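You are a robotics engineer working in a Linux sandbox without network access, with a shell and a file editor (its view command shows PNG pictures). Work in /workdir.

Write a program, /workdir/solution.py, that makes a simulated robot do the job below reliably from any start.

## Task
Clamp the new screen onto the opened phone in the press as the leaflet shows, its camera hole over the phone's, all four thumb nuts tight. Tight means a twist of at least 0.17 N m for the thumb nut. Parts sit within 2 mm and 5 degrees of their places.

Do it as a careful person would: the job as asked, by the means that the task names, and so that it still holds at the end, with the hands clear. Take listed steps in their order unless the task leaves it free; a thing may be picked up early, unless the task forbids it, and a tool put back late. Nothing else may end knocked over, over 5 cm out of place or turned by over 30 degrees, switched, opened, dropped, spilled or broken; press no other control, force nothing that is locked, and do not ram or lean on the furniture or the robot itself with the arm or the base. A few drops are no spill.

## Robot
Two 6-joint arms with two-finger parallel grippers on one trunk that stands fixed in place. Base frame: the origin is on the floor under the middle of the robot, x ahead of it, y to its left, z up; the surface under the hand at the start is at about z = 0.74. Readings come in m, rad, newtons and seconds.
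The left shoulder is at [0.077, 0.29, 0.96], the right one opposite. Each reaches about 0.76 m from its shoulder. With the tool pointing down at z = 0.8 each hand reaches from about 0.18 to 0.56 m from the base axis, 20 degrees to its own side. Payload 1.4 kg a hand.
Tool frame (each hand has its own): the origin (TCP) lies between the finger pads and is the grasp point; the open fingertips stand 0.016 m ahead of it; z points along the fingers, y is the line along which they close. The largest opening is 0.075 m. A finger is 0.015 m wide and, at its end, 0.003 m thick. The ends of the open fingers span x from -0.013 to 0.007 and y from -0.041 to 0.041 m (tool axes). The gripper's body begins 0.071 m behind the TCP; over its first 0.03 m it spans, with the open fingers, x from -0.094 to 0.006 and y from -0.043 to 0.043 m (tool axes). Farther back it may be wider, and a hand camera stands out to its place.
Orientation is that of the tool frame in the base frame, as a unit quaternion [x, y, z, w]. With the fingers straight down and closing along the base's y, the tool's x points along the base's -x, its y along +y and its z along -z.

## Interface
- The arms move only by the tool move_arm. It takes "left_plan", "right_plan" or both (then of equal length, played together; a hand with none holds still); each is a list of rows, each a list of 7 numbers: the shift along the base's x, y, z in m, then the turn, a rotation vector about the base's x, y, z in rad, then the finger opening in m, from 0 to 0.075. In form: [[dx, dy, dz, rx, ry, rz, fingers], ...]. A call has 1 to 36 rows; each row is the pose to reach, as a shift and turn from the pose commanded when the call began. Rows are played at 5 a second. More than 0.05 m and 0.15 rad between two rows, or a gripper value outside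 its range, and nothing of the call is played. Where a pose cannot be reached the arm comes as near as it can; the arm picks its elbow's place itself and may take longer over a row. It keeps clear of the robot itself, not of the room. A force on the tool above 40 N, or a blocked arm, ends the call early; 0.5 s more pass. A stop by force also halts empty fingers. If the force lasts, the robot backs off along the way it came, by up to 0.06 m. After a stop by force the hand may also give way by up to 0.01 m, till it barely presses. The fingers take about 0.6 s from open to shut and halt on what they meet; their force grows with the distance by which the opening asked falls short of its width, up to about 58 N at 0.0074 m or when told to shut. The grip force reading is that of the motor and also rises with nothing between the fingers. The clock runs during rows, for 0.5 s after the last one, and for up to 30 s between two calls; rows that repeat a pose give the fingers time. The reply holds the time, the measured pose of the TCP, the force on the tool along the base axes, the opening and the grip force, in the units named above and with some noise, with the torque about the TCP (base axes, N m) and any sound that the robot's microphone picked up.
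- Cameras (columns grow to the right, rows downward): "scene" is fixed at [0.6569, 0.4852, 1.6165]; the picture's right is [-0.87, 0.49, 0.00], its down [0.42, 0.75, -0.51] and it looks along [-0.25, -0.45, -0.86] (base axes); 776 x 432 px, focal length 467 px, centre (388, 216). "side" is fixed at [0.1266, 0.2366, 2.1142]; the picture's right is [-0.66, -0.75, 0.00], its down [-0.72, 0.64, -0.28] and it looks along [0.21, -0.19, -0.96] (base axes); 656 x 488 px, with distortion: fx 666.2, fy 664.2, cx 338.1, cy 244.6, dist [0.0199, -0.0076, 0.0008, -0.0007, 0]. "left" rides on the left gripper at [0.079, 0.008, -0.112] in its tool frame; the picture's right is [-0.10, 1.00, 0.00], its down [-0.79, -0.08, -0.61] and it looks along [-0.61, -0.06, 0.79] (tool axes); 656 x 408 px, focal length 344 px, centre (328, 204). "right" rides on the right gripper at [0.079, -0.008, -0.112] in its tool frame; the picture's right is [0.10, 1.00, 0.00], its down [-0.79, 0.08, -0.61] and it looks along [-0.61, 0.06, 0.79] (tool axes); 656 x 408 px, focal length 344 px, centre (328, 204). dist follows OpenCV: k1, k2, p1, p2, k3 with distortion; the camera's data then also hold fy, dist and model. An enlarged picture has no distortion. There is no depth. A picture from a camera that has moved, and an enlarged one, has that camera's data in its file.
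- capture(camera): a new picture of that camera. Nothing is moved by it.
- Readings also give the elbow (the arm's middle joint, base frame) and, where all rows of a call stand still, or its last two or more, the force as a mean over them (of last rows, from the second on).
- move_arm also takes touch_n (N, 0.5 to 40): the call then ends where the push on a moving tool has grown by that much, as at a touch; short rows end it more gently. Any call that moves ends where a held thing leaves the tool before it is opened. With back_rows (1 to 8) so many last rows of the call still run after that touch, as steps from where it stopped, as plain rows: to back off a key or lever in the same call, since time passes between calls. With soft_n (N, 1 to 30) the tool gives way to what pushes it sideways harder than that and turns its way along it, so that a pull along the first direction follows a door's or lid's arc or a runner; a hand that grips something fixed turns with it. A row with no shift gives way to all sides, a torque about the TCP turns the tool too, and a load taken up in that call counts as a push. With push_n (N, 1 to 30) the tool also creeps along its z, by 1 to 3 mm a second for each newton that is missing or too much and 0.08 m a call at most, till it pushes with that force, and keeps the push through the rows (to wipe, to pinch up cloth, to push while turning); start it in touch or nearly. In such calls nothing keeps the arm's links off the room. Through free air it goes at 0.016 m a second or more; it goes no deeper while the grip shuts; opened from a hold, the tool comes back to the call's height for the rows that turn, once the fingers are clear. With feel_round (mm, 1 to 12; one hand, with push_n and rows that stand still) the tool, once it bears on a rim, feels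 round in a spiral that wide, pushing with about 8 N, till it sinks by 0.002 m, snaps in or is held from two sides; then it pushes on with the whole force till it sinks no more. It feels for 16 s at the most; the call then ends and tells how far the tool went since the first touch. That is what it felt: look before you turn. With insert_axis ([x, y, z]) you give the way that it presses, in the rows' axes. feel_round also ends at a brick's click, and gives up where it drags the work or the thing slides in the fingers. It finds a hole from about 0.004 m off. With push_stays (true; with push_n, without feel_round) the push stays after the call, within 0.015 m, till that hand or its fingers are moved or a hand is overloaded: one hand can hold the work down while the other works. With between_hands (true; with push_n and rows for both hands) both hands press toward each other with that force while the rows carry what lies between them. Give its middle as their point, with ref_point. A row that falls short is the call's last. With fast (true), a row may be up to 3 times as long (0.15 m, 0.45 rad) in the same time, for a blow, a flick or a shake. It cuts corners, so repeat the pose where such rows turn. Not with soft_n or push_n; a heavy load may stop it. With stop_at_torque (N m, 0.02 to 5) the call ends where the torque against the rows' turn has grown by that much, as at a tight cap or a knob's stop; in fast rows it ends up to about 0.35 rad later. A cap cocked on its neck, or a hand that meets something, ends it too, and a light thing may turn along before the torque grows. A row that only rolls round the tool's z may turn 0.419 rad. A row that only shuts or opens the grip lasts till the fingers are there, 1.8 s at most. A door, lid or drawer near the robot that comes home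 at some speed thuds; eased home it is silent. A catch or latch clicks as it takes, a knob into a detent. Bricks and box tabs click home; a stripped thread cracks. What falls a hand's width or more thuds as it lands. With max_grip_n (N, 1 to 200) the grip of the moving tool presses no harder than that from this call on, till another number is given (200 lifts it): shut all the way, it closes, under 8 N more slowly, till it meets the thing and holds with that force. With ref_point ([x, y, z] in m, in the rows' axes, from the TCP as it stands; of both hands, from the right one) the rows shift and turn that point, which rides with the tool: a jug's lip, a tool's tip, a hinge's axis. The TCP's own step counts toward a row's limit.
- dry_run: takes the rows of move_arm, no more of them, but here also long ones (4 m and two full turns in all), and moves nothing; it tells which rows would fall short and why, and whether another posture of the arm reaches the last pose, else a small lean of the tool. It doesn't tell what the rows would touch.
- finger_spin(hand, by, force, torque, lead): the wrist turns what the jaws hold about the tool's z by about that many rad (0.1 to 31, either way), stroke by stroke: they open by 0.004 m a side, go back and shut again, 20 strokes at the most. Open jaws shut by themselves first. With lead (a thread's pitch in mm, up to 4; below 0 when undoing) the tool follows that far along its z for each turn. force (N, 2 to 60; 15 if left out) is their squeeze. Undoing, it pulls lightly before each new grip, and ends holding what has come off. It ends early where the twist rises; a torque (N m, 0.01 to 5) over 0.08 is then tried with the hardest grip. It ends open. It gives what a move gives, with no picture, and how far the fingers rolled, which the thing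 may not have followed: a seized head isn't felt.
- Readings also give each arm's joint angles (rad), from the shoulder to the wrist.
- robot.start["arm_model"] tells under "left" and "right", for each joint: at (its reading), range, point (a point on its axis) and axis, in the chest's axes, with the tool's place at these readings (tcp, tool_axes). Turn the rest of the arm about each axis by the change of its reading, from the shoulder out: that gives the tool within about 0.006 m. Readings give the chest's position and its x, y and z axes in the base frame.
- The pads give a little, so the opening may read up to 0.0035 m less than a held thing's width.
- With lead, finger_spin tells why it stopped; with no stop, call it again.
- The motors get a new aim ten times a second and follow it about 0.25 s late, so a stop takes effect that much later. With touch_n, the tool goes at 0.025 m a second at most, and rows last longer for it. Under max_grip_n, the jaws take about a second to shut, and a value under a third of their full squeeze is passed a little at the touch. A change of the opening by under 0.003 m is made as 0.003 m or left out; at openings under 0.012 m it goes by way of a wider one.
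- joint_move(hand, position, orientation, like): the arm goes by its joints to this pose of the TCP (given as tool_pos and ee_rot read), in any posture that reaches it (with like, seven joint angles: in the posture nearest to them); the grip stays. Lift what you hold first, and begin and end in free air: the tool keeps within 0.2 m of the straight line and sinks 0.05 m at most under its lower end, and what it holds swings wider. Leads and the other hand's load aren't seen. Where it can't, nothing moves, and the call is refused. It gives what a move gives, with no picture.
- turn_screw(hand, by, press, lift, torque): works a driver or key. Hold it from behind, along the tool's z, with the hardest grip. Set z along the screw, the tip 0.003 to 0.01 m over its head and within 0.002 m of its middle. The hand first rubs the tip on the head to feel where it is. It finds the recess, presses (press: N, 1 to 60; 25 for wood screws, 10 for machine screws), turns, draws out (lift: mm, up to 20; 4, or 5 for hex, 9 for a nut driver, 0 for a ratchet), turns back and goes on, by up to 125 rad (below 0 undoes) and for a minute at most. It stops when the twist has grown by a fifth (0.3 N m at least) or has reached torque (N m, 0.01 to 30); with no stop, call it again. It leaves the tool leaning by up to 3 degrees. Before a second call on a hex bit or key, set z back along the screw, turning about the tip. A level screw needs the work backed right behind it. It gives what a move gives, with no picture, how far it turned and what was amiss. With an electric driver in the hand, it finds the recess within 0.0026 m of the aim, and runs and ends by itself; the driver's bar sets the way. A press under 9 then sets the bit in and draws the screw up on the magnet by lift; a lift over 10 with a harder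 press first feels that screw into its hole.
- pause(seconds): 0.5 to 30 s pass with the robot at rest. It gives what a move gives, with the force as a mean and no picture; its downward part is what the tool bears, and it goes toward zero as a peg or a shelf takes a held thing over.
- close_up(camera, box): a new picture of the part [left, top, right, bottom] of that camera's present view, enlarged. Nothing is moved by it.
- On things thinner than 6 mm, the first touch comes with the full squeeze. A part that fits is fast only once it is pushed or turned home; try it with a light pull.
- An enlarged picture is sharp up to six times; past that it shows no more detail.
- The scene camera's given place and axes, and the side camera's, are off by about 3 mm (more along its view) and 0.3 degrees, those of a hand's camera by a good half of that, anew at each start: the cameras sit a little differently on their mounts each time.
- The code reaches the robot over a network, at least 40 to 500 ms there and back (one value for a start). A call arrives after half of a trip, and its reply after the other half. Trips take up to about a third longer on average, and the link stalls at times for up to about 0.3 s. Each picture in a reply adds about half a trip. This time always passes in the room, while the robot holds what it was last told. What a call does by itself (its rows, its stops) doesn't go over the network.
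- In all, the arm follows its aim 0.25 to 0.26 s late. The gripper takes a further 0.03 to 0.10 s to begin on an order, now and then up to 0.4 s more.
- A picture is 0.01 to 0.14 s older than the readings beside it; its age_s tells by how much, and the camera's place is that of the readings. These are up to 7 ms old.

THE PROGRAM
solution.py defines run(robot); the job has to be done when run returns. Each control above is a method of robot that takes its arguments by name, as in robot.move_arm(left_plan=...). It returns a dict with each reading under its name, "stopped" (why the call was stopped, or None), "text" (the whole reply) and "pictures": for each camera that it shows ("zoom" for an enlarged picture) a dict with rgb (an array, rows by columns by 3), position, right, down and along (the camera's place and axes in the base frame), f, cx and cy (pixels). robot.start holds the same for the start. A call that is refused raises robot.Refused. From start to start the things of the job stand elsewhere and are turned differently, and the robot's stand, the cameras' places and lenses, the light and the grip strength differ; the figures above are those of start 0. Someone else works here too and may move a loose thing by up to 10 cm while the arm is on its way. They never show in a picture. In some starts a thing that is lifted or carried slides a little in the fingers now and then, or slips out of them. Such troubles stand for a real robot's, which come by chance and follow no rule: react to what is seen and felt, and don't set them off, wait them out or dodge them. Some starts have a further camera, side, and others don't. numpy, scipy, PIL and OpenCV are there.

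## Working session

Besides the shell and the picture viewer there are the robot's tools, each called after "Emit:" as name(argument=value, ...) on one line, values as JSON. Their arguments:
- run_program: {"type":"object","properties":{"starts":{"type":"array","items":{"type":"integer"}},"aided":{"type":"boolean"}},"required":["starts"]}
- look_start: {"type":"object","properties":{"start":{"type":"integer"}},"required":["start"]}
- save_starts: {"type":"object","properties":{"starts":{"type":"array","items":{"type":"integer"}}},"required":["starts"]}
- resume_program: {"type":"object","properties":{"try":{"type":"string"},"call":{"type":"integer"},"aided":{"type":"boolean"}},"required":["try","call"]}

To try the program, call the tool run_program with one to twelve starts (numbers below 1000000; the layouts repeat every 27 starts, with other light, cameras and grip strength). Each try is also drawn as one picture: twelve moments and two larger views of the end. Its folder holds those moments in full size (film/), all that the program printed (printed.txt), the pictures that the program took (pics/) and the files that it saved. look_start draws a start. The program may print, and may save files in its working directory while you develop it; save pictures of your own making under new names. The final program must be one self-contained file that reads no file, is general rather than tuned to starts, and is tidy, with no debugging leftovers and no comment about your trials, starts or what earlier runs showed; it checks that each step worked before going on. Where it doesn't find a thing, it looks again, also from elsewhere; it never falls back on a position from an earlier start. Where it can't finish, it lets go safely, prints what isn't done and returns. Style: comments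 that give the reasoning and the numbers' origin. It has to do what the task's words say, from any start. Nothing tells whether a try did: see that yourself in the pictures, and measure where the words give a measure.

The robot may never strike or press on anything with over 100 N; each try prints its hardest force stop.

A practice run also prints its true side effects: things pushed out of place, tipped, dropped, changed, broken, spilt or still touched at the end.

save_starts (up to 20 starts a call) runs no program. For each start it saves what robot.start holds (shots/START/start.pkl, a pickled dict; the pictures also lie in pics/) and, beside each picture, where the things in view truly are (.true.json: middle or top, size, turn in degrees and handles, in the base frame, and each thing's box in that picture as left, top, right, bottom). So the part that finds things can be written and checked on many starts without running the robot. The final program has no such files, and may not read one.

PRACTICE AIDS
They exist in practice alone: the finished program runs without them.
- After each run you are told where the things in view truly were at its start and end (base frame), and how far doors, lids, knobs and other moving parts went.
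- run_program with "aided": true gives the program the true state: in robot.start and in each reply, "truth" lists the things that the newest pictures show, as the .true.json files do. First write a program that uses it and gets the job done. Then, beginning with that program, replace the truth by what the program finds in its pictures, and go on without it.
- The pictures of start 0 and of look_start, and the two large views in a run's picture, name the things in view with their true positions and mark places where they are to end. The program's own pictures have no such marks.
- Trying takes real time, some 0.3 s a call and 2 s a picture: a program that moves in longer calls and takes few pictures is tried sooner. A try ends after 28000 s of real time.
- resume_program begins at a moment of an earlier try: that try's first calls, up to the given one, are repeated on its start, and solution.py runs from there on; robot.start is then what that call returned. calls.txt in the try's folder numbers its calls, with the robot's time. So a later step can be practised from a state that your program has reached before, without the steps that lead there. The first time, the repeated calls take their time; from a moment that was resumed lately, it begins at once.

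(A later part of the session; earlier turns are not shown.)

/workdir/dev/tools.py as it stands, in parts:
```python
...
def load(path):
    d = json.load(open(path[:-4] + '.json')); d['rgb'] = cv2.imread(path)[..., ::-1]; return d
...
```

```bash
cd /workdir; cat src/d_arm.py
```

```text
# ----------------------------------------------------------------------------------------------------- arms

# The links as robot.start["arm_model"] gives them.  The joints are counted here as: swing about the vertical,
# upper arm from the vertical, elbow, wrist pitch, wrist yaw, roll.
SHOULDER, SHOULDER_AHEAD = np.array([.06, .30, 0]), .02      # from the chest; the right one is mirrored
UPPER_ARM, FOREARM, FOREARM_BEND, WRIST = .264, np.hypot(.245, .06), np.arctan2(.06, .245), .074
HAND = np.array([.044, 0, .1663])                            # from the wrist's yaw axis to the TCP, tool axes
DOWN = np.diag([-1., 1, -1])                                 # fingers straight down, closing along y
# The joints' ranges.  The elbow is straight at 0.24 rad, but near there a millimetre of reach takes a large turn.
LOWEST = np.array([-1.5, -1.5, .50, -1.53, -1.53, -2.05])
HIGHEST = np.array([1.5, 2.0, 3.0, 1.53, 1.53, 2.05])
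# A joint stays behind its aim because of friction: nine tenths of the lag that slow moves show, in rad.
FRICTION = np.array([3.5, 16, 8.5, 5.5, 6, 7]) * 1e-3
# Frequencies of waves from which any error can be built that changes smoothly over about 0.7 rad of the joints.
WAVES = np.random.default_rng(0).normal(size=(6, 24)) / .7
WIDE_OPEN = 75 * MM
FINGERTIP, HALF_TIP = 15 * MM, 6 * MM                        # the tip's flat end: how far ahead, half its width


def leaning(yaw, lean):
    """Tool axes with the fingers leaning from straight down toward the heading `yaw`."""
    return turn([0, 0, yaw]) @ turn([0, -lean, 0]) @ DOWN


def fingers(opening, cue=None):
    """The two fingers, each as its tip and its root, as measured in the hand cameras' pictures."""
    # Cross-sections: z, then x of the front and back edge, then the thickness at the front and back edge.
    sections = [(14.8, -5.7, 5.9, 2.2, 2.8), (-10, -25.6, 5.3, 3, 7.7), (-60, -66, 11, 6, 28)]
    return [Solid([(x, side * (opening / MM / 2 + y), z) for z, front, back, thin, thick in sections[k:k + 2]
                   for x, y in [(front, 0), (front, thin), (back, 0), (back, thick)]], cue=None if k else cue)
            for side in (1, -1) for k in (0, 1)]


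GRIPPER_BODY = [slab(106, 128, -100, -58, at=(-41, 0))]
HAND_CAMERA = [slab(32, 42, -136, -104, at=(85, 0))]
FINGER_SKIN, BODY_SKIN = skin(fingers(2 * MM), 4 * MM), skin(GRIPPER_BODY + HAND_CAMERA, 9 * MM)


def hand_skin(opening):
    """Points all over the hand, in the tool's frame."""
    return np.vstack([FINGER_SKIN + np.sign(FINGER_SKIN) * [0, opening / 2 - MM, 0], BODY_SKIN])


class Arm:
    """One arm.  Poses that it is given are true ones; it learns from its camera how they differ from its readings."""

    def __init__(self, robot, hand):
        self.robot, self.hand, self.side = robot, hand, 1 if hand == 'left' else -1
        self.base = np.array(robot.start['chest position']) + SHOULDER * [1, self.side, 1]
        self.note(robot.start)
        self.aim, self.opening = self.read, WIDE_OPEN
        self.given_lens = self.lens = self.read.inv() @ given_pose(robot.start['pictures'][hand])
        count = self.causes(self.read).shape[1]
        self.belief, self.doubt, self.latest = np.zeros(count), np.eye(count), np.zeros(6)
        self.load = self.grip = None        # the thing in the fingers, and its pose in the tool's frame

    def note(self, reply):
        self.read = Pose(reply[self.hand + '_tool_pos'], Rotation.from_quat(reply[self.hand + '_ee_rot']).as_matrix())
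        self.width = reply[self.hand + '_gripper_width']
        self.force, self.torque = np.array(reply[self.hand + '_ft_force']), np.array(reply[self.hand + '_ft_torque'])

    # Kinematics, in terms of the readings.

    def joints(self, pose):
        """The joint angles for a tool pose or an array of them; what is too far off is drawn toward the shoulder."""
        x, y, z = np.moveaxis(pose.p - pose.R @ HAND - self.base, -1, 0)
        swing, axes = np.arctan2(y, x), pose.R @ DOWN
        ahead = np.cos(swing) * axes[..., 0, 2] + np.sin(swing) * axes[..., 1, 2]
        across = np.cos(swing)[..., None] * axes[..., 1, :] - np.sin(swing)[..., None] * axes[..., 0, :]
        pitch = np.arctan2(ahead, axes[..., 2, 2])
        r, h = np.hypot(x, y) - SHOULDER_AHEAD + WRIST * np.sin(pitch), z + WRIST * np.cos(pitch)
        bend = np.arccos(np.clip((r * r + h * h - UPPER_ARM ** 2 - FOREARM ** 2) / (2 * UPPER_ARM * FOREARM), -1, .985))
        upper = np.arctan2(r, h) - np.arctan2(FOREARM * np.sin(bend), UPPER_ARM + FOREARM * np.cos(bend))
        return np.stack([swing, upper, bend + FOREARM_BEND, pitch + np.pi - upper - bend - FOREARM_BEND,
                         -np.arcsin(np.clip(across[..., 2], -1, 1)), np.arctan2(across[..., 0], across[..., 1])], -1)

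    def pose_at(self, joints):
        swing, upper, elbow, wrist, yaw, roll = joints
        fore, pitch = upper + elbow - FOREARM_BEND, upper + elbow + wrist - np.pi
        r = SHOULDER_AHEAD + UPPER_ARM * np.sin(upper) + FOREARM * np.sin(fore) - WRIST * np.sin(pitch)
        h = UPPER_ARM * np.cos(upper) + FOREARM * np.cos(fore) - WRIST * np.cos(pitch)
        R = turn([0, 0, swing]) @ turn([0, pitch, 0]) @ turn([yaw, 0, 0]) @ turn([0, 0, roll]) @ DOWN
        return Pose(self.base + [r * np.cos(swing), r * np.sin(swing), h] + R @ HAND, R)

    def strain(self, read):
        """How ill a pose suits fine work: near 0 with a bent elbow, 3 at the limit of reach, infinite beyond."""
        joints = self.joints(read)
        slack = np.minimum(joints - LOWEST, HIGHEST - joints).min(-1)
        return np.where(slack > 0, 2 * np.exp((LOWEST[2] - joints[..., 2]) / .25) + np.exp(-slack / .1), np.inf)

    # The difference between the true pose and the reading, learnt with a Kalman filter.

    def causes(self, read):
        """How unknowns of size one make up that difference at a reading.

        One part is fixed in the room (it includes the scene camera's error, up to 20 mm on the table), one turns
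        with the tool, and one changes with the posture.  Together they are "some mm and 2 to 6 degrees"."""
        phases = self.joints(read) @ WAVES
        posture = np.r_[np.cos(phases), np.sin(phases)] / np.sqrt(len(phases))
        return np.hstack([spread(np.array([9, 9, 4]), 1.5), spread(3, 1.8, read.R), np.kron(posture, spread(3.5, 1))])

    def learn(self, true, covariance):
        """Takes in a sighting of the true pose.  What it leaves unexplained (play, load) holds till the next long move."""
        causes, error = self.causes(self.read), true.minus(self.read)
        noise = 4 * covariance + spread(1.2, .3) ** 2
        gain = np.linalg.solve(causes @ self.doubt @ causes.T + noise, causes @ self.doubt).T
        self.belief = self.belief + gain @ (error - causes @ self.belief)
        self.doubt = self.doubt - gain @ causes @ self.doubt
        self.latest = error - causes @ self.belief

    @property
    def pose(self):
        return self.read.moved(self.causes(self.read) @ self.belief + self.latest)

    def reading_for(self, pose):
        read = pose
        for _ in range(2):
            read = pose.moved(-self.causes(read) @ self.belief - self.latest)
        return read

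    # Motion.

    def play(self, aims, **options):
        """Plays aims (in terms of the readings) as rows, in as many calls as that takes."""
        steps = []
        for before, aim in zip([self.aim] + aims, aims):
            change = aim.minus(before)          # a row may go 0.05 m and 0.15 rad
            count = int(max(np.linalg.norm(change[:3]) / .049, np.linalg.norm(change[3:]) / .147)) + 1
            steps += [before.moved(change * (k + 1) / count) for k in range(count)]
        for k in range(0, len(steps), 36):
            rows = [[*map(float, aim.minus(self.aim)), float(self.opening)] for aim in steps[k:k + 36]]
            reply = self.robot.move_arm(**{self.hand + '_plan': rows}, **options)
            self.note(reply)
            self.aim = steps[k + len(rows) - 1]
            if reply['stopped']:
                self.aim = self.read            # after a stop the robot holds the pose that it got to
                raise Trouble(f'the {self.hand} arm stopped: {reply["stopped"]}')

    def steer(self, targets, touching=False):
        """Takes the joints through the targets, with each aim ahead of its target by the joint's friction."""
        ways = np.tanh(np.diff([self.joints(self.read)] + targets, axis=0) / .0015)
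        self.play([self.pose_at(joints) for joints in targets + FRICTION * ways])
        if not touching:
            # A joint at rest is within its friction of its aim.  Any more is sag or drift, so the aim is taken
            # to be that much nearer, and the next rows make up for it.
            joints = self.joints(self.read)
            self.aim = self.pose_at(joints + np.clip(self.joints(self.aim) - joints, -FRICTION, FRICTION))

    def line(self, start, end, step):
        """Poses from `start` to `end`, about `step` apart at the most and closer near the ends.

        They go round the shoulder, and heading and tilt change separately, so that a held part stays level."""
        def parts(pose):
            x, y, z = pose.p - self.base
            swing, heading = np.arctan2(y, x), np.arctan2(-pose.R[0, 1], pose.R[1, 1])
            tilt = unturn(turn([0, 0, -heading]) @ pose.R @ DOWN)
            return np.r_[swing, np.hypot(x, y), z, wrap(heading - swing), tilt]

        def whole(swing, radius, z, heading, *tilt):
            return Pose(self.base + [radius * np.cos(swing), radius * np.sin(swing), z],
                        turn([0, 0, swing + heading]) @ turn(tilt) @ DOWN)

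        first, change = parts(start), parts(end) - parts(start)
        # A turn counts as the way of a point 0.2 m from its axis.
        count = int(1.3 * max(np.linalg.norm(end.p - start.p), .2 * np.linalg.norm(change[3:])) / step) + 1
        shares = np.arange(1, count + 1) / count
        return [whole(*first + change * share) for share in shares - np.sin(2 * np.pi * shares) / 18]

    def move(self, *poses, step=.03, touching=False):
        reads = [self.read] + [self.reading_for(pose) for pose in poses]
        self.steer([np.clip(self.joints(read), LOWEST - .1, HIGHEST)
                    for start, end in zip(reads, reads[1:]) for read in self.line(start, end, step)], touching)

    def settle(self, pose, within, rise=.7):
        """Corrects the pose till the reading is `within` that distance; an error in height counts `rise` times.

        Each correction scatters by up to a millimetre, so this is repeated till one is good enough."""
        goal, weights = self.reading_for(pose), np.array([1, 1, rise, .06, .06, .1])
        for _ in range(8):
            miss, joints = weights * goal.minus(self.read), self.joints(self.read)
            if np.linalg.norm(miss) < within:
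                break
            slopes = np.array([weights * self.pose_at(joints + nudge).minus(self.read) / 1e-5 for nudge in 1e-5 * np.eye(6)])
            # Small corrections go to the wrist: the swing has play, and shoulder and elbow stick most.
            reluctance = np.diag([.04, .06, .06, .02, .01, .01]) ** 2
            self.steer([joints + np.linalg.solve(slopes @ slopes.T + reluctance, slopes @ miss)])

    def set_fingers(self, opening, force=None):
        self.opening = min(opening, WIDE_OPEN)
        self.play([self.aim] * 3, **({'max_grip_n': force} if force else {}))

    @property
    def rest(self):
        """The arm folded away to its own side, where it hides nothing from a camera above the table."""
        heading = self.side * 45 * DEG
        return Pose([*self.base[:2] + .19 * np.array([np.cos(heading), np.sin(heading)]), TABLE + .16], leaning(heading, 0))
```

```bash
cd /workdir; cat src/e_bench.py; cat src/f_plans.py
```

```text
# ------------------------------------------------------------------------------------------------ the bench

# The turn after which each thing looks the same (0: any turn).
PERIOD = {'bed': np.pi, 'pad': np.pi, 'plate': np.pi, 'phone': 2 * np.pi, 'screen': 2 * np.pi, 'nut': 0,
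          'parts tray': np.pi, 'phone tray': 2 * np.pi}
WORK_AREA = (.20, -.55), (.74, .55)       # the part of the table that the arms can work on
SEEN = .40                                # the share of an outline that has to show; chance gives under 0.3


class Thing(Body):
    def __init__(self, kind, pose):
        super().__init__(MODELS[kind], pose)
        self.kind, self.in_press = kind, kind == 'bed'
        self.low = np.min([solid.low for solid in self.solids], 0)
        self.high = np.max([solid.high for solid in self.solids], 0)

    def loosen(self, shift, angle):
        """Lets fit() move the thing that far (mm, degrees) on its support."""
        if self.kind == 'bed':              # it is fixed to the table, and all else is measured from it
            return self.expect(self.pose)
        # Trays and nuts stand flat; the flat parts may lie on an edge or on each other.
        rise, tilt = (.3, .1) if self.kind in ('nut', 'parts tray', 'phone tray') else (.7 * shift, angle)
        yaw = .01 if self.kind == 'nut' else angle
        self.expect(self.pose, spread(np.array([shift, shift, rise]), np.array([tilt, tilt, yaw])))


class Bench:
    """What is known of the things on the table, and the ways of looking at them."""

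    def __init__(self, robot):
        self.robot, self.things = robot, []
        self.arms = [Arm(robot, 'left'), Arm(robot, 'right')]
        picture = robot.start['pictures']['scene']
        self.camera = Body([], given_pose(picture))
        self.overview = View(picture, self.camera)

    def all(self, kind):
        return [thing for thing in self.things if thing.kind == kind]

    def resting(self):
        return [thing for thing in self.things if all(thing is not arm.load for arm in self.arms)]

    # The scene camera.

    def enlarge(self, centre, radius):
        """An enlarged scene picture of what lies within `radius` of `centre`."""
        view = self.overview
        ring = np.array(centre) + radius * np.array([[np.cos(a), np.sin(a), 0] for a in np.arange(8) * np.pi / 4])
        pixels = view.project(np.vstack([ring, ring + [0, 0, .03]]))[0]
        half = view.size / 2 * np.clip((np.ptp(pixels, axis=0) / view.size).max(), 1 / 6, 1)
        middle = np.clip((pixels.min(0) + pixels.max(0)) / 2, half, view.size - half)
        box = [float(edge) for edge in (*(middle - half), *(middle + half))]
        return View(self.robot.close_up(camera='scene', box=box)['pictures']['zoom'], self.camera)

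    def floor(self, point):
        """The height of the mat or the tray's floor at a point."""
        inside = any(tray.solids[0].distance(tray.pose.inv()([[*point[:2], TABLE + 5 * MM]]))[0] < 0
                     for tray in self.all('parts tray') + self.all('phone tray'))
        return TABLE + 4 * MM * inside

    def judge(self, view, kind, pose):
        """Fits a thing that may be at `pose`; returns how well it shows, and the thing."""
        on_table = kind in ('bed', 'parts tray', 'phone tray')
        thing = Thing(kind, flat(*pose.p[:2], TABLE if on_table else self.floor(pose.p), pose.yaw))
        sight = pose.p - view.pose.p
        if kind == 'screen':                # it may lie on the phone or the rest, so its height is open
            thing.pose = pose
        thing.pose.p[:2] = pose.p[:2] + (thing.pose.p - pose.p)[2] * sight[:2] / sight[2]
        rise, tilt = (6, 4) if kind == 'screen' else (.2, .1) if on_table or kind == 'nut' else (1.5, 1)
        thing.expect(thing.pose, spread(np.array([4, 4, rise]), np.array([tilt, tilt, .01 if kind == 'nut' else 3])))
        pixel = np.linalg.norm(sight) / view.f
        others = [other for other in self.resting() if 'tray' not in other.kind]
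        seek(view, thing, [thing], others, min(pixel / (1.2 * MM), 1), 60)
        return support(fit([view], [thing], others, (3, 1.5)), [thing]), thing

    def find(self, kind, count=1):
        """Searches the work area for things of a kind and adds them, checking each guess in an enlarged picture."""
        z = TABLE + {'screen': 11, 'bed': 0, 'parts tray': 0, 'phone tray': 0}.get(kind, 4) * MM
        radius = max(solid.radius for solid in MODELS[kind]) + .02
        for guess in sweep(self.overview, MODELS[kind], *WORK_AREA, z, PERIOD[kind], count + 3):
            if len(self.all(kind)) < count and all(np.linalg.norm(guess.p - t.pose.p) > .02 for t in self.all(kind)):
                view = self.enlarge(guess.p, radius)
                turns = (0, np.pi) if PERIOD[kind] > np.pi else (0, np.pi / 2) if kind == 'parts tray' else (0,)
                shown, thing = max((self.judge(view, kind, guess @ flat(0, 0, 0, yaw)) for yaw in turns), key=lambda r: r[0])
                if shown > SEEN:
                    self.things.append(thing)
        return len(self.all(kind)) >= count

    def survey(self):
        self.overview = View(self.robot.capture(camera='scene')['pictures']['scene'], self.camera)
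        self.things = []
        for kind in ('bed', 'parts tray', 'phone tray', 'screen', 'phone', 'pad', 'plate', 'nut'):
            self.find(kind, 4 if kind == 'nut' else 1)
        self.bed = self.all('bed')[0]
        self.bed.expect(flat(*self.bed.pose.p[:2], TABLE, wrap(self.bed.pose.yaw, np.pi)))

    # The hand cameras.

    def hand_picture(self, arm, near):
        # This box holds the fingertips and all that lies before them, enlarged 1.6 times.
        if near:
            return self.robot.close_up(camera=arm.hand, box=[123, 0, 533, 255])['pictures']['zoom']
        return self.robot.capture(camera=arm.hand)['pictures'][arm.hand]

    def calibrate(self, arm):
        """Measures where the hand's camera sits, which is told only to 2 mm, from the fingertips in its picture."""
        picture = self.robot.close_up(camera=arm.hand, box=[164, 90, 492, 294])['pictures']['zoom']
        camera = Body([], arm.given_lens, spread(2.5, .15))
        view, tips = View(picture, camera), Body(fingers(WIDE_OPEN, 'dark'), Pose())
        seek(view, camera, [tips], draws=60)
        shown = support(fit([view], [tips], (), (3, 1.5, 1.5), 2), [tips])
        if shown > SEEN:
            arm.lens = camera.pose
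        return shown > SEEN

    def look(self, arm, target=None, near=True):
        """Takes a picture from the hand and fits the held part, the hand itself and the things around it.

        The target is sought over a wider range than the others.  Returns how well each thing shows."""
        hand = Body([], arm.pose)
        view = View(self.hand_picture(arm, near), hand, arm.lens)
        hiding = [Rider(fingers(arm.width) + GRIPPER_BODY, hand)]
        shown = {}
        if arm.load:
            # The fingers fix the part sideways; it can slide between them and pivot about their line.
            arm.load.expect(hand.pose @ arm.grip, spread(np.array([2.5, .6, 2.5]), np.array([1, 3, 1]), hand.pose.R))
            seek(view, arm.load, [arm.load], hiding, .4, 100)
            shown[arm.load] = support(fit([view], [arm.load], hiding, (3, 1.5, 1.5)), [arm.load])
            arm.grip = hand.pose.inv() @ arm.load.pose
            hiding.append(Rider(arm.load.solids, hand, arm.grip))
        causes = arm.causes(arm.read)
        doubt = np.linalg.cholesky(causes @ arm.doubt @ causes.T + spread(1.5, .4) ** 2)
        hand.expect(hand.pose, doubt)
        things = [thing for thing in self.resting() if np.linalg.norm(thing.pose.p - hand.pose.p) < .40]
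        for thing in things:
            thing.loosen(1.5, .7)
        seek(view, hand, things, hiding, .35 if near else .5)
        if target:
            hand.doubt = None
            target.loosen(4, 2.5)
            seek(view, target, [target], hiding + [thing for thing in things if thing is not target], .5, 100)
            hand.doubt = doubt
        outlines = fit([view], things, hiding, (4, 2, 1.5))
        shown.update({thing: support(outlines, [thing]) for thing in things})
        if support(outlines, things) > SEEN:
            arm.learn(hand.pose, hand.covariance)
        if arm.load:
            arm.load.pose = hand.pose @ arm.grip
        return shown


# -------------------------------------------------------------------------------------------------- planning

def grasp_pose(lean, along, tip):
    """The tool over a part: its fingertips `along` from the middle, their lowest corner `tip` above the underside."""
    return Pose([along - 10 * MM * np.sin(lean), 0, tip + FINGERTIP * np.cos(lean) + HALF_TIP * abs(np.sin(lean))],
                leaning(0, lean))


class Hold:
    """How a kind of part is taken by its sides (sizes in mm, force in N).

    The press is too far off for fingers that point straight down, so they lean, and keep that lean while they
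    hold the part.  Each grasp has a cost, since a strong lean gives a poor view and an end gives a poor hold."""

    def __init__(self, kind, width, height, tip, shifts, force):
        self.width, self.height, self.force = width * MM, height * MM, force
        self.skin = skin([solid for solid in MODELS[kind] if solid.hard], 6 * MM)
        self.turns = [flat(0, 0, 0, yaw) for yaw in np.arange(0, 2 * np.pi - 1e-6, PERIOD[kind] or 15 * DEG)]
        choices = [(flip, lean, along) for flip in ((0, np.pi) if len(self.turns) == 1 else (0,))
                   for lean in range(0, 50, 4) for along in shifts]
        self.grasps = [flat(0, 0, 0, flip) @ grasp_pose(lean * DEG, along * MM, tip * MM) for flip, lean, along in choices]
        self.costs = np.array([(lean / 36) ** 4 + (along / 43) ** 2 for _, lean, along in choices])


SHIFTS = (-36, -24, -12, 0, 12, 24)
HOLDS = {'pad': Hold('pad', 59.6, 8, 1.5, SHIFTS, 25),
         'phone': Hold('phone', 59, 9, 1.5, SHIFTS, 30),
         'screen': Hold('screen', 59.9, 3, 0, SHIFTS, 30),
         'plate': Hold('plate', 13.7, 36, 18, (-12, 0), 40),
         'nut': Hold('nut', 23.6, 15, 2.5, (0,), 25)}
ROOMS = {12 * MM: 0, 8 * MM: .2, 5 * MM: .7, 3 * MM: 2}        # free space beside the fingers, and its cost
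REGRASP = 1.5                                                  # the cost of setting a part down on the way


def gap(points, things, limit=15 * MM):
    """How near the points come to the things, if nearer than `limit`."""
    least = limit
    for thing in things:
        local = thing.pose.inv()(points)
        local = local[((local > thing.low - limit) & (local < thing.high + limit)).all(1)]
        for solid in thing.solids if len(local) else ():
            near = local[((local > solid.low - least) & (local < solid.high + least)).all(1)]
            if solid.hard and len(near):
                least = min(least, solid.distance(near).min())
    return least


def room_at(tool, hold, others):
    """The free space beside each finger; none if the hand is in the way of something.

    The fingertips are meant to end just above what the part lies on, so they are tried a little higher."""
    for room in ROOMS:
        points = tool.raised(2 * MM)(hand_skin(hold.width + 2 * room))
        if points[:, 2].min() > TABLE and gap(points, others, MM) > 0:
            return room
    return 0


class Stop:
    """The best way for an arm to take or leave a part at `pose` with a grasp; alike turns of the part are tried."""

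    def __init__(self, arm, hold, grasp, pose, others):
        self.cost = np.inf
        options = [(max(arm.strain(arm.reading_for((pose @ alike @ grasp).raised(lift))) for lift in (0, .03)), alike)
                   for alike in hold.turns]
        for strain, alike in sorted(options, key=lambda option: option[0]):
            if strain < self.cost:
                room = room_at(pose @ alike @ grasp, hold, others)
                if room and strain + ROOMS[room] < self.cost:
                    self.cost, self.alike, self.pose = strain + ROOMS[room], alike, pose @ alike
                    self.opening = hold.width + room        # half of the room inside the fingers, half outside


def plan(bench, thing, goal, obstacles, aside=False):
    """The first move of the cheapest way to bring a thing to `goal`: the arm, the grasp, and its two Stops.

    Where no arm can do it in one move, or the thing has to go `aside` first, the way leads over the free mat,
    which lies 0.13 to 0.38 m before the bed."""
    hold, others = HOLDS[thing.kind], [other for other in bench.things if other is not thing]
    ways = [(arm, grasp) for arm in bench.arms for grasp in hold.grasps]
    starts = [Stop(arm, hold, grasp, thing.pose, others) for arm, grasp in ways]
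    ends = [Stop(arm, hold, grasp, goal, obstacles) for arm, grasp in ways]
    own = np.tile(hold.costs, 2)
    start, end = (np.array([stop.cost for stop in stops]) for stops in (starts, ends))
    spots = [flat(bench.bed.pose.p[0] - back, y, TABLE, yaw) for back in (.20, .24, .28)
             for y in np.arange(-.30, .31, .06) for yaw in np.arange(0, PERIOD[thing.kind] or 1e-6, 20 * DEG)]
    lying = [[spot @ alike for alike in hold.turns] for spot in spots]
    p, R = np.array([[pose.p for pose in row] for row in lying]), np.array([[pose.R for pose in row] for row in lying])
    strains = np.array([arm.strain(Pose(p + R @ grasp.p, R @ grasp.R)).min(1) for arm, grasp in ways])
    strains[strains > 1] = np.inf           # there the readings' error is not yet known
    detour = np.array([np.linalg.norm(spot.p - thing.pose.p) + np.linalg.norm(spot.p - goal.p) for spot in spots])
    while True:
        # What it costs to finish from each spot: first in one move, then in one or two.
        rest = (strains + (own + end)[:, None]).min(0) + REGRASP + detour
        rest = np.minimum(rest, (strains + (own + (strains + rest).min(1))[:, None]).min(0) + REGRASP + detour)
        totals = np.c_[strains + rest, end + (np.inf if aside else 0)] + (own + start)[:, None]
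        way, spot = np.unravel_index(totals.argmin(), totals.shape)
        if totals[way, spot] == np.inf:
            raise Trouble(f'no arm can bring the {thing.kind} to its place')
        arm, grasp = ways[way]
        if spot == len(spots):
            return arm, grasp, starts[way], ends[way], True
        stop = Stop(arm, hold, grasp, spots[spot], others)
        if stop.cost < np.inf and gap(stop.pose(hold.skin), others, .03) > .025:
            return arm, grasp, starts[way], stop, False
        strains[:, spot] = np.inf
```

```bash
cd /workdir; cat dev/debug.py; cat dev/x1.py; cat dev/p1.py; cat dev/lib.py | head -80
```

```text
# ======== development hooks ========
import time as _time, os as _os
_T0=_time.time(); _count=[0]; _robot=[None]; _truth=[[]]; _clock=[0]
SAVE=True
def log(*a): print('[%4.0f|%3d|%4.0fs]'%(_time.time()-_T0,_count[0],_clock[0]),*a,flush=True)
class Spy:
    def __init__(s,r): s._r=r; s.start=r.start; s.Refused=r.Refused
    def __getattr__(s,n):
        f=getattr(s._r,n)
        def g(**k):
            _count[0]+=1; rep=f(**k)
            if 'truth' in rep and rep['truth']: _truth[0]=rep['truth']
            _clock[0]=rep.get('time_s',_clock[0])
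            if n=='move_arm':
                extra=[l for l in rep['text'].split('\n') if l.strip() and not l.startswith(('left_','right_','chest','time_s')) and 'joints allow' not in l]
                if rep['stopped'] or any(w in ' '.join(extra) for w in('sound','reach','short','heard')): log('   reply:',rep['stopped'],extra)
            return rep
        return g
_last=[None]
_fit=fit
def fit(views,bodies,hiding=(),widths=(6,3,1.5),spacing=4.0):
    o=_fit(views,bodies,hiding,widths,spacing)
    if spacing<=4: _last.append(o); del _last[:-3]
    return o
def _save(name,outs):
    if not SAVE: return
    im=outs[0].view.rgb[...,::-1].astype(np.uint8).copy()
    for o in outs:
        gap,like=o.match(2); px=o.view.project(o.points())[0]
        for p,l in zip(px,like): cv2.circle(im,tuple(int(v) for v in np.round(p*16)),14,(0,int(255*min(1,1.5*l)),int(255*max(0,1-1.5*l))),-1,cv2.LINE_AA,4)
    cv2.imwrite('v%03d_%s.jpg'%(_count[0],name),im)
def mm(v): return '('+' '.join('%.1f'%(x*1000) for x in v)+')'
def dg(v): return '('+' '.join('%.1f'%(x/DEG) for x in v)+')'
def d6(v): return mm(v[:3])+dg(v[3:])
def pp(P): return mm(P.p-[0,0,TABLE])+'y%.1f t%.1f'%(P.yaw/DEG,P.tilt/DEG)
_judge=Bench.judge
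def judge(s,view,kind,pose):
    r=_judge(s,view,kind,pose); log('judge',kind,'%.2f'%r[0],pp(r[1].pose)); _save('j_'+kind.replace(' ','')+'%.0f'%(100*r[0]),_last[-1]); return r
Bench.judge=judge
_cal=Bench.calibrate
def calibrate(s,arm):
    r=_cal(s,arm); log('calibrate',arm.hand,r,d6(arm.lens.minus(arm.given_lens))); _save('cal',_last[-1]); return r
Bench.calibrate=calibrate
_look=Bench.look
def look(s,arm,*a,**k):
    before=arm.pose; g0=arm.grip; t=_time.time()
    r=_look(s,arm,*a,**k)
    outs=[o[0] for o in _last if o and o[0].view is _last[-1][0].view]
    log('look',arm.hand[0],'surprise',d6(arm.pose.minus(before)),'err',d6(arm.pose.minus(arm.read)),' '.join('%s:%.2f'%(th.kind[:5],v) for th,v in r.items() if v>0),('grip '+d6(arm.grip.minus(g0)) if arm.load and g0 else ''),'%.1fs'%(_time.time()-t))
    _save('look',outs); return r
Bench.look=look
def tr(name): return [(t['centre'],t['yaw']+90,t['tilt'],t['foot_top_z']) for t in _truth[0] if name in t['name']]
def grasp_pose(lean, along, tip):
    return Pose([along - 10*MM*np.sin(lean), 0, tip + FINGERTIP*np.cos(lean) + HALF_TIP*abs(np.sin(lean))], leaning(0, lean))
def vantage(tool):
    v=tool@Pose([.015,0,-.11]); v.p[2]=max(v.p[2],TABLE+.12); return v
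def run(robot):
    B=Bench(Spy(robot)); B.survey()
    for a in B.arms: B.calibrate(a)
    for arm in B.arms:
        for lean in np.arange(6,50,2)*DEG:
            G=B.bed.pose@Pose([0,0,.04])@grasp_pose(lean,0,0); H=G.raised(.03)
            if arm.slack(H.p,H.R)>.2: break
        log(arm.hand,'lean',lean/DEG)
        V=vantage(G); arm.go(V); B.look(arm,False); B.look(arm)
        arm.go(G.raised(.03)); B.look(arm)
        rng=np.random.default_rng(1)
        for k in range(10):
            goal=G.raised(.01).moved(np.r_[rng.normal(size=3)*.002,0,0,rng.normal()*.01]) if k%3==0 else goal
            arm.creep(goal); log('   read miss',d6(arm.pose.minus(goal))); B.look(arm); log('   true miss',d6(arm.pose.minus(goal)))
        arm.go(V); arm.park()
exec(open('/workdir/dev/lib.py').read())
import sys
class FakeRobot:
    def __init__(s,n): s.start=pickle.load(open(f'/workdir/shots/{n}/start.pkl','rb'))
def world(n):
    B=Bench(FakeRobot(n)); T=all_truth(n)
    for k in MODELS:
        for p in true_poses(T,k):
            if k=='screen': p.p[2]=(p.p[2]+p.top)/2-.0015+(.003 if p.true_tilt>2 else 0)
            B.things.append(Thing(k,p))
    B.bed=B.all('bed')[0]; return B
def describe(r):
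    arm,g,a,b,final=r; t=a.pose@g
    lean=np.arccos(-g.R[2,2]); al=(g.p[0]+10*MM*g.R[0,2])*np.sign(-g.R[0,0])
    return '%s lean %2.0f along %3.0f hd %4.0f c %.1f o%2.0f -> (%.2f %.2f %4.0f) c %.1f o%2.0f'%(arm.hand[0],lean/DEG,al/MM,np.arctan2(-t.R[0,1],t.R[1,1])/DEG,a.cost,a.opening/MM,*b.pose.p[:2],b.pose.yaw/DEG,b.cost,b.opening/MM)
if __name__=='__main__':
  for n in map(int,sys.argv[1:]):
    B=world(n); print('==',n,B.bed.pose.p[:2]); stack=[B.bed]; t0=time.time()
    def bring(th,goal,aside=False):
        out=[]
        for k in range(4):
            try: r=plan(B,th,goal,[t for t in B.things if t is not th],aside)
            except Trouble as e: out.append(str(e)); break
            out.append(describe(r)); th.pose=r[3].pose
            if r[4] or aside: break
        print('  ',th.kind.ljust(6),' | '.join(out))
    S=B.all('screen')[0]
    for kind,z in [('pad',14),('phone',22),('screen',31),('plate',34)]:
        if kind=='phone' and gap(B.all('phone')[0].pose.raised(.004)(HOLDS['phone'].skin),[S])<.012: bring(S,B.bed.pose.raised(.031),True)
        bring(B.all(kind)[0],B.bed.pose.raised(z*MM))
    for nut,at in zip(B.all('nut'),STUDS): bring(nut,B.bed.pose@Pose([at[0]*MM,at[1]*MM,.052]))
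    print('   %.1fs'%(time.time()-t0))
import glob as _g
for _f in sorted(_g.glob('/workdir/src/[a-z]_*.py'))+['/workdir/dev/tools.py']: exec(compile(open(_f).read(),_f,'exec'))
```

View /workdir/start0/pics/000_scene.png

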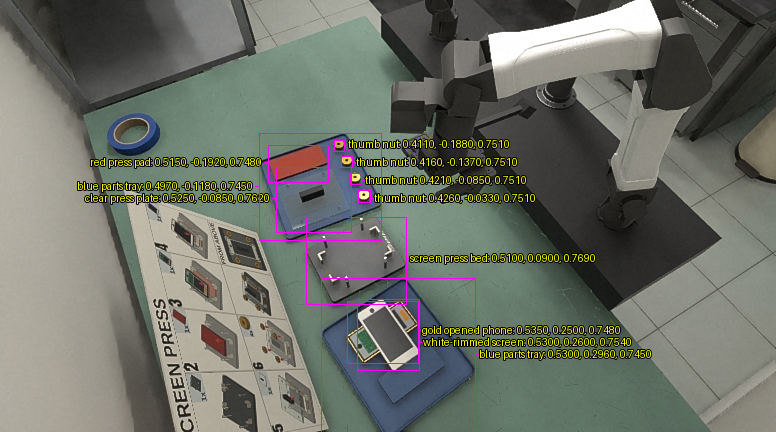

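```bash
cd /workdir; ls shots/0 shots/0/pics; python3 -c "
import json;d=json.load(open('shots/0/pics/000_scene.true.json'))
for t in (d if isinstance(d,list) else d.get('things',d)): print(t)
" | cut -c1-420; cat dev/tools.py; ls runs; ls runs/023_start7 | head -30
```

```text
shots/0:
pics
start.pkl

shots/0/pics:
000_left.json
000_left.png
000_left.true.json
000_right.json
000_right.png
000_right.true.json
000_scene.json
000_scene.png
000_scene.true.json
000_side.json
000_side.png
000_side.true.json
{'name': 'red press pad', 'centre': [0.515, -0.192, 0.748], 'size': [0.06, 0.126, 0.008], 'yaw': -95.0, 'tilt': 0, 'foot_top_z': [0.744, 0.752], 'box': [268, 145, 328, 182]}
{'name': 'gold opened phone', 'centre': [0.535, 0.25, 0.748], 'size': [0.06, 0.126, 0.009], 'yaw': -84.0, 'tilt': 0, 'foot_top_z': [0.744, 0.753], 'box': [347, 301, 418, 363]}
{'name': 'white-rimmed screen', 'centre': [0.53, 0.26, 0.754], 'size': [0.06, 0.126, 0.003], 'yaw': -175.0, 'tilt': 0, 'foot_top_z': [0.753, 0.756], 'box': [357, 299, 419, 370]}
{'name': 'clear press plate', 'centre': [0.525, -0.085, 0.762], 'size': [0.124, 0.132, 0.036], 'yaw': -95.0, 'tilt': 0, 'foot_top_z': [0.744, 0.78], 'box': [276, 167, 351, 232]}
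{'name': 'thumb nut', 'centre': [0.426, -0.033, 0.751], 'size': [0.024, 0.024, 0.015], 'yaw': -95.0, 'tilt': 0, 'foot_top_z': [0.744, 0.759], 'box': [358, 190, 370, 202]}
{'name': 'thumb nut', 'centre': [0.421, -0.085, 0.751], 'size': [0.024, 0.024, 0.015], 'yaw': -95.0, 'tilt': 0, 'foot_top_z': [0.744, 0.759], 'box': [350, 173, 361, 184]}
{'name': 'thumb nut', 'centre': [0.416, -0.137, 0.751], 'size': [0.024, 0.024, 0.015], 'yaw': -95.0, 'tilt': 0, 'foot_top_z': [0.744, 0.759], 'box': [341, 156, 352, 167]}
{'name': 'thumb nut', 'centre': [0.411, -0.188, 0.751], 'size': [0.024, 0.024, 0.015], 'yaw': -95.0, 'tilt': 0, 'foot_top_z': [0.744, 0.759], 'box': [334, 140, 344, 151]}
{'name': 'screen press bed', 'centre': [0.51, 0.09, 0.769], 'size': [0.132, 0.166, 0.058], 'yaw': -90.0, 'tilt': 0, 'foot_top_z': [0.74, 0.798], 'box': [306, 217, 406, 304]}
{'name': 'blue parts tray', 'centre': [0.53, 0.296, 0.745], 'size': [0.226, 0.2, 0.011], 'yaw': -84.0, 'tilt': 0, 'foot_top_z': [0.74, 0.751], 'box': [321, 278, 475, 432]}
{'name': 'blue parts tray', 'centre': [0.497, -0.118, 0.745], 'size': [0.226, 0.22, 0.011], 'yaw': -95.0, 'tilt': 0, 'foot_top_z': [0.74, 0.751], 'box': [259, 133, 381, 240]}
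import json,pickle,time,glob
np.set_printoptions(precision=2,suppress=True,linewidth=200)
def draw(outlines, scale=1, width=2):
    T = []
    for o in outlines:
        im = cv2.resize(o.view.rgb[..., ::-1].astype(np.uint8), None, fx=scale, fy=scale, interpolation=cv2.INTER_CUBIC)
        gap, like = o.match(width); px=o.view.project(o.points())[0]
        for p, l in zip(px, like):
            cv2.circle(im, tuple(int(v) for v in np.round(((p + .5) * scale - .5) * 16)), 12, (0, int(255 * min(1, 1.5 * l)), int(255 * max(0, 1 - 1.5 * l))), -1, cv2.LINE_AA, 4)
        T.append(im)
    return T
def grid(T, cols=2, out='/workdir/dev/m.png'):
    h, w = max(t.shape[0] for t in T), max(t.shape[1] for t in T)
    T = [cv2.copyMakeBorder(t, 0, h - t.shape[0], 0, w - t.shape[1], cv2.BORDER_CONSTANT) for t in T]
    while len(T) % cols: T.append(T[0] * 0)
    cv2.imwrite(out, np.vstack([np.hstack(T[i:i + cols]) for i in range(0, len(T), cols)]))
def load(path):
    d = json.load(open(path[:-4] + '.json')); d['rgb'] = cv2.imread(path)[..., ::-1]; return d
NAMES={'bed':'press bed','pad':'press pad','plate':'press plate','phone':'opened phone','screen':'rimmed','nut':'nut'}
def true_poses(T,kind):
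    out=[]
    for t in T:
        k=[k for k,n in NAMES.items() if n in t['name']]
        if 'tray' in t['name']: k=['parts tray' if t['size'][1]>.21 else 'phone tray']
        if k==[kind]:
            p=flat(*t['centre'][:2],t['foot_top_z'][0],(t['yaw']+90)*DEG); p.true_tilt=t['tilt']; p.top=t['foot_top_z'][1]
            if all(np.linalg.norm(p.p-o.p)>.01 for o in out): out.append(p)
    return out
def all_truth(s):
    T=[]
    for f in glob.glob(f'/workdir/shots/{s}/pics/*.true.json'): T+=json.load(open(f))['things']
    return T
002_start0
004_start0
005_start0
006_start0
007_start0
008_start0
009_start0
010_start0
011_start0
012_start0
013_start0
014_start10
014_start13
014_start2
014_start5
015_start13
015_start2
015_start5
016_start7
017_start7
018_start7
019_start7
020_start0
020_start7
021_start7
022_start7
023_start7
calls.txt
film
film.png
pics
printed.txt
solution.py
```

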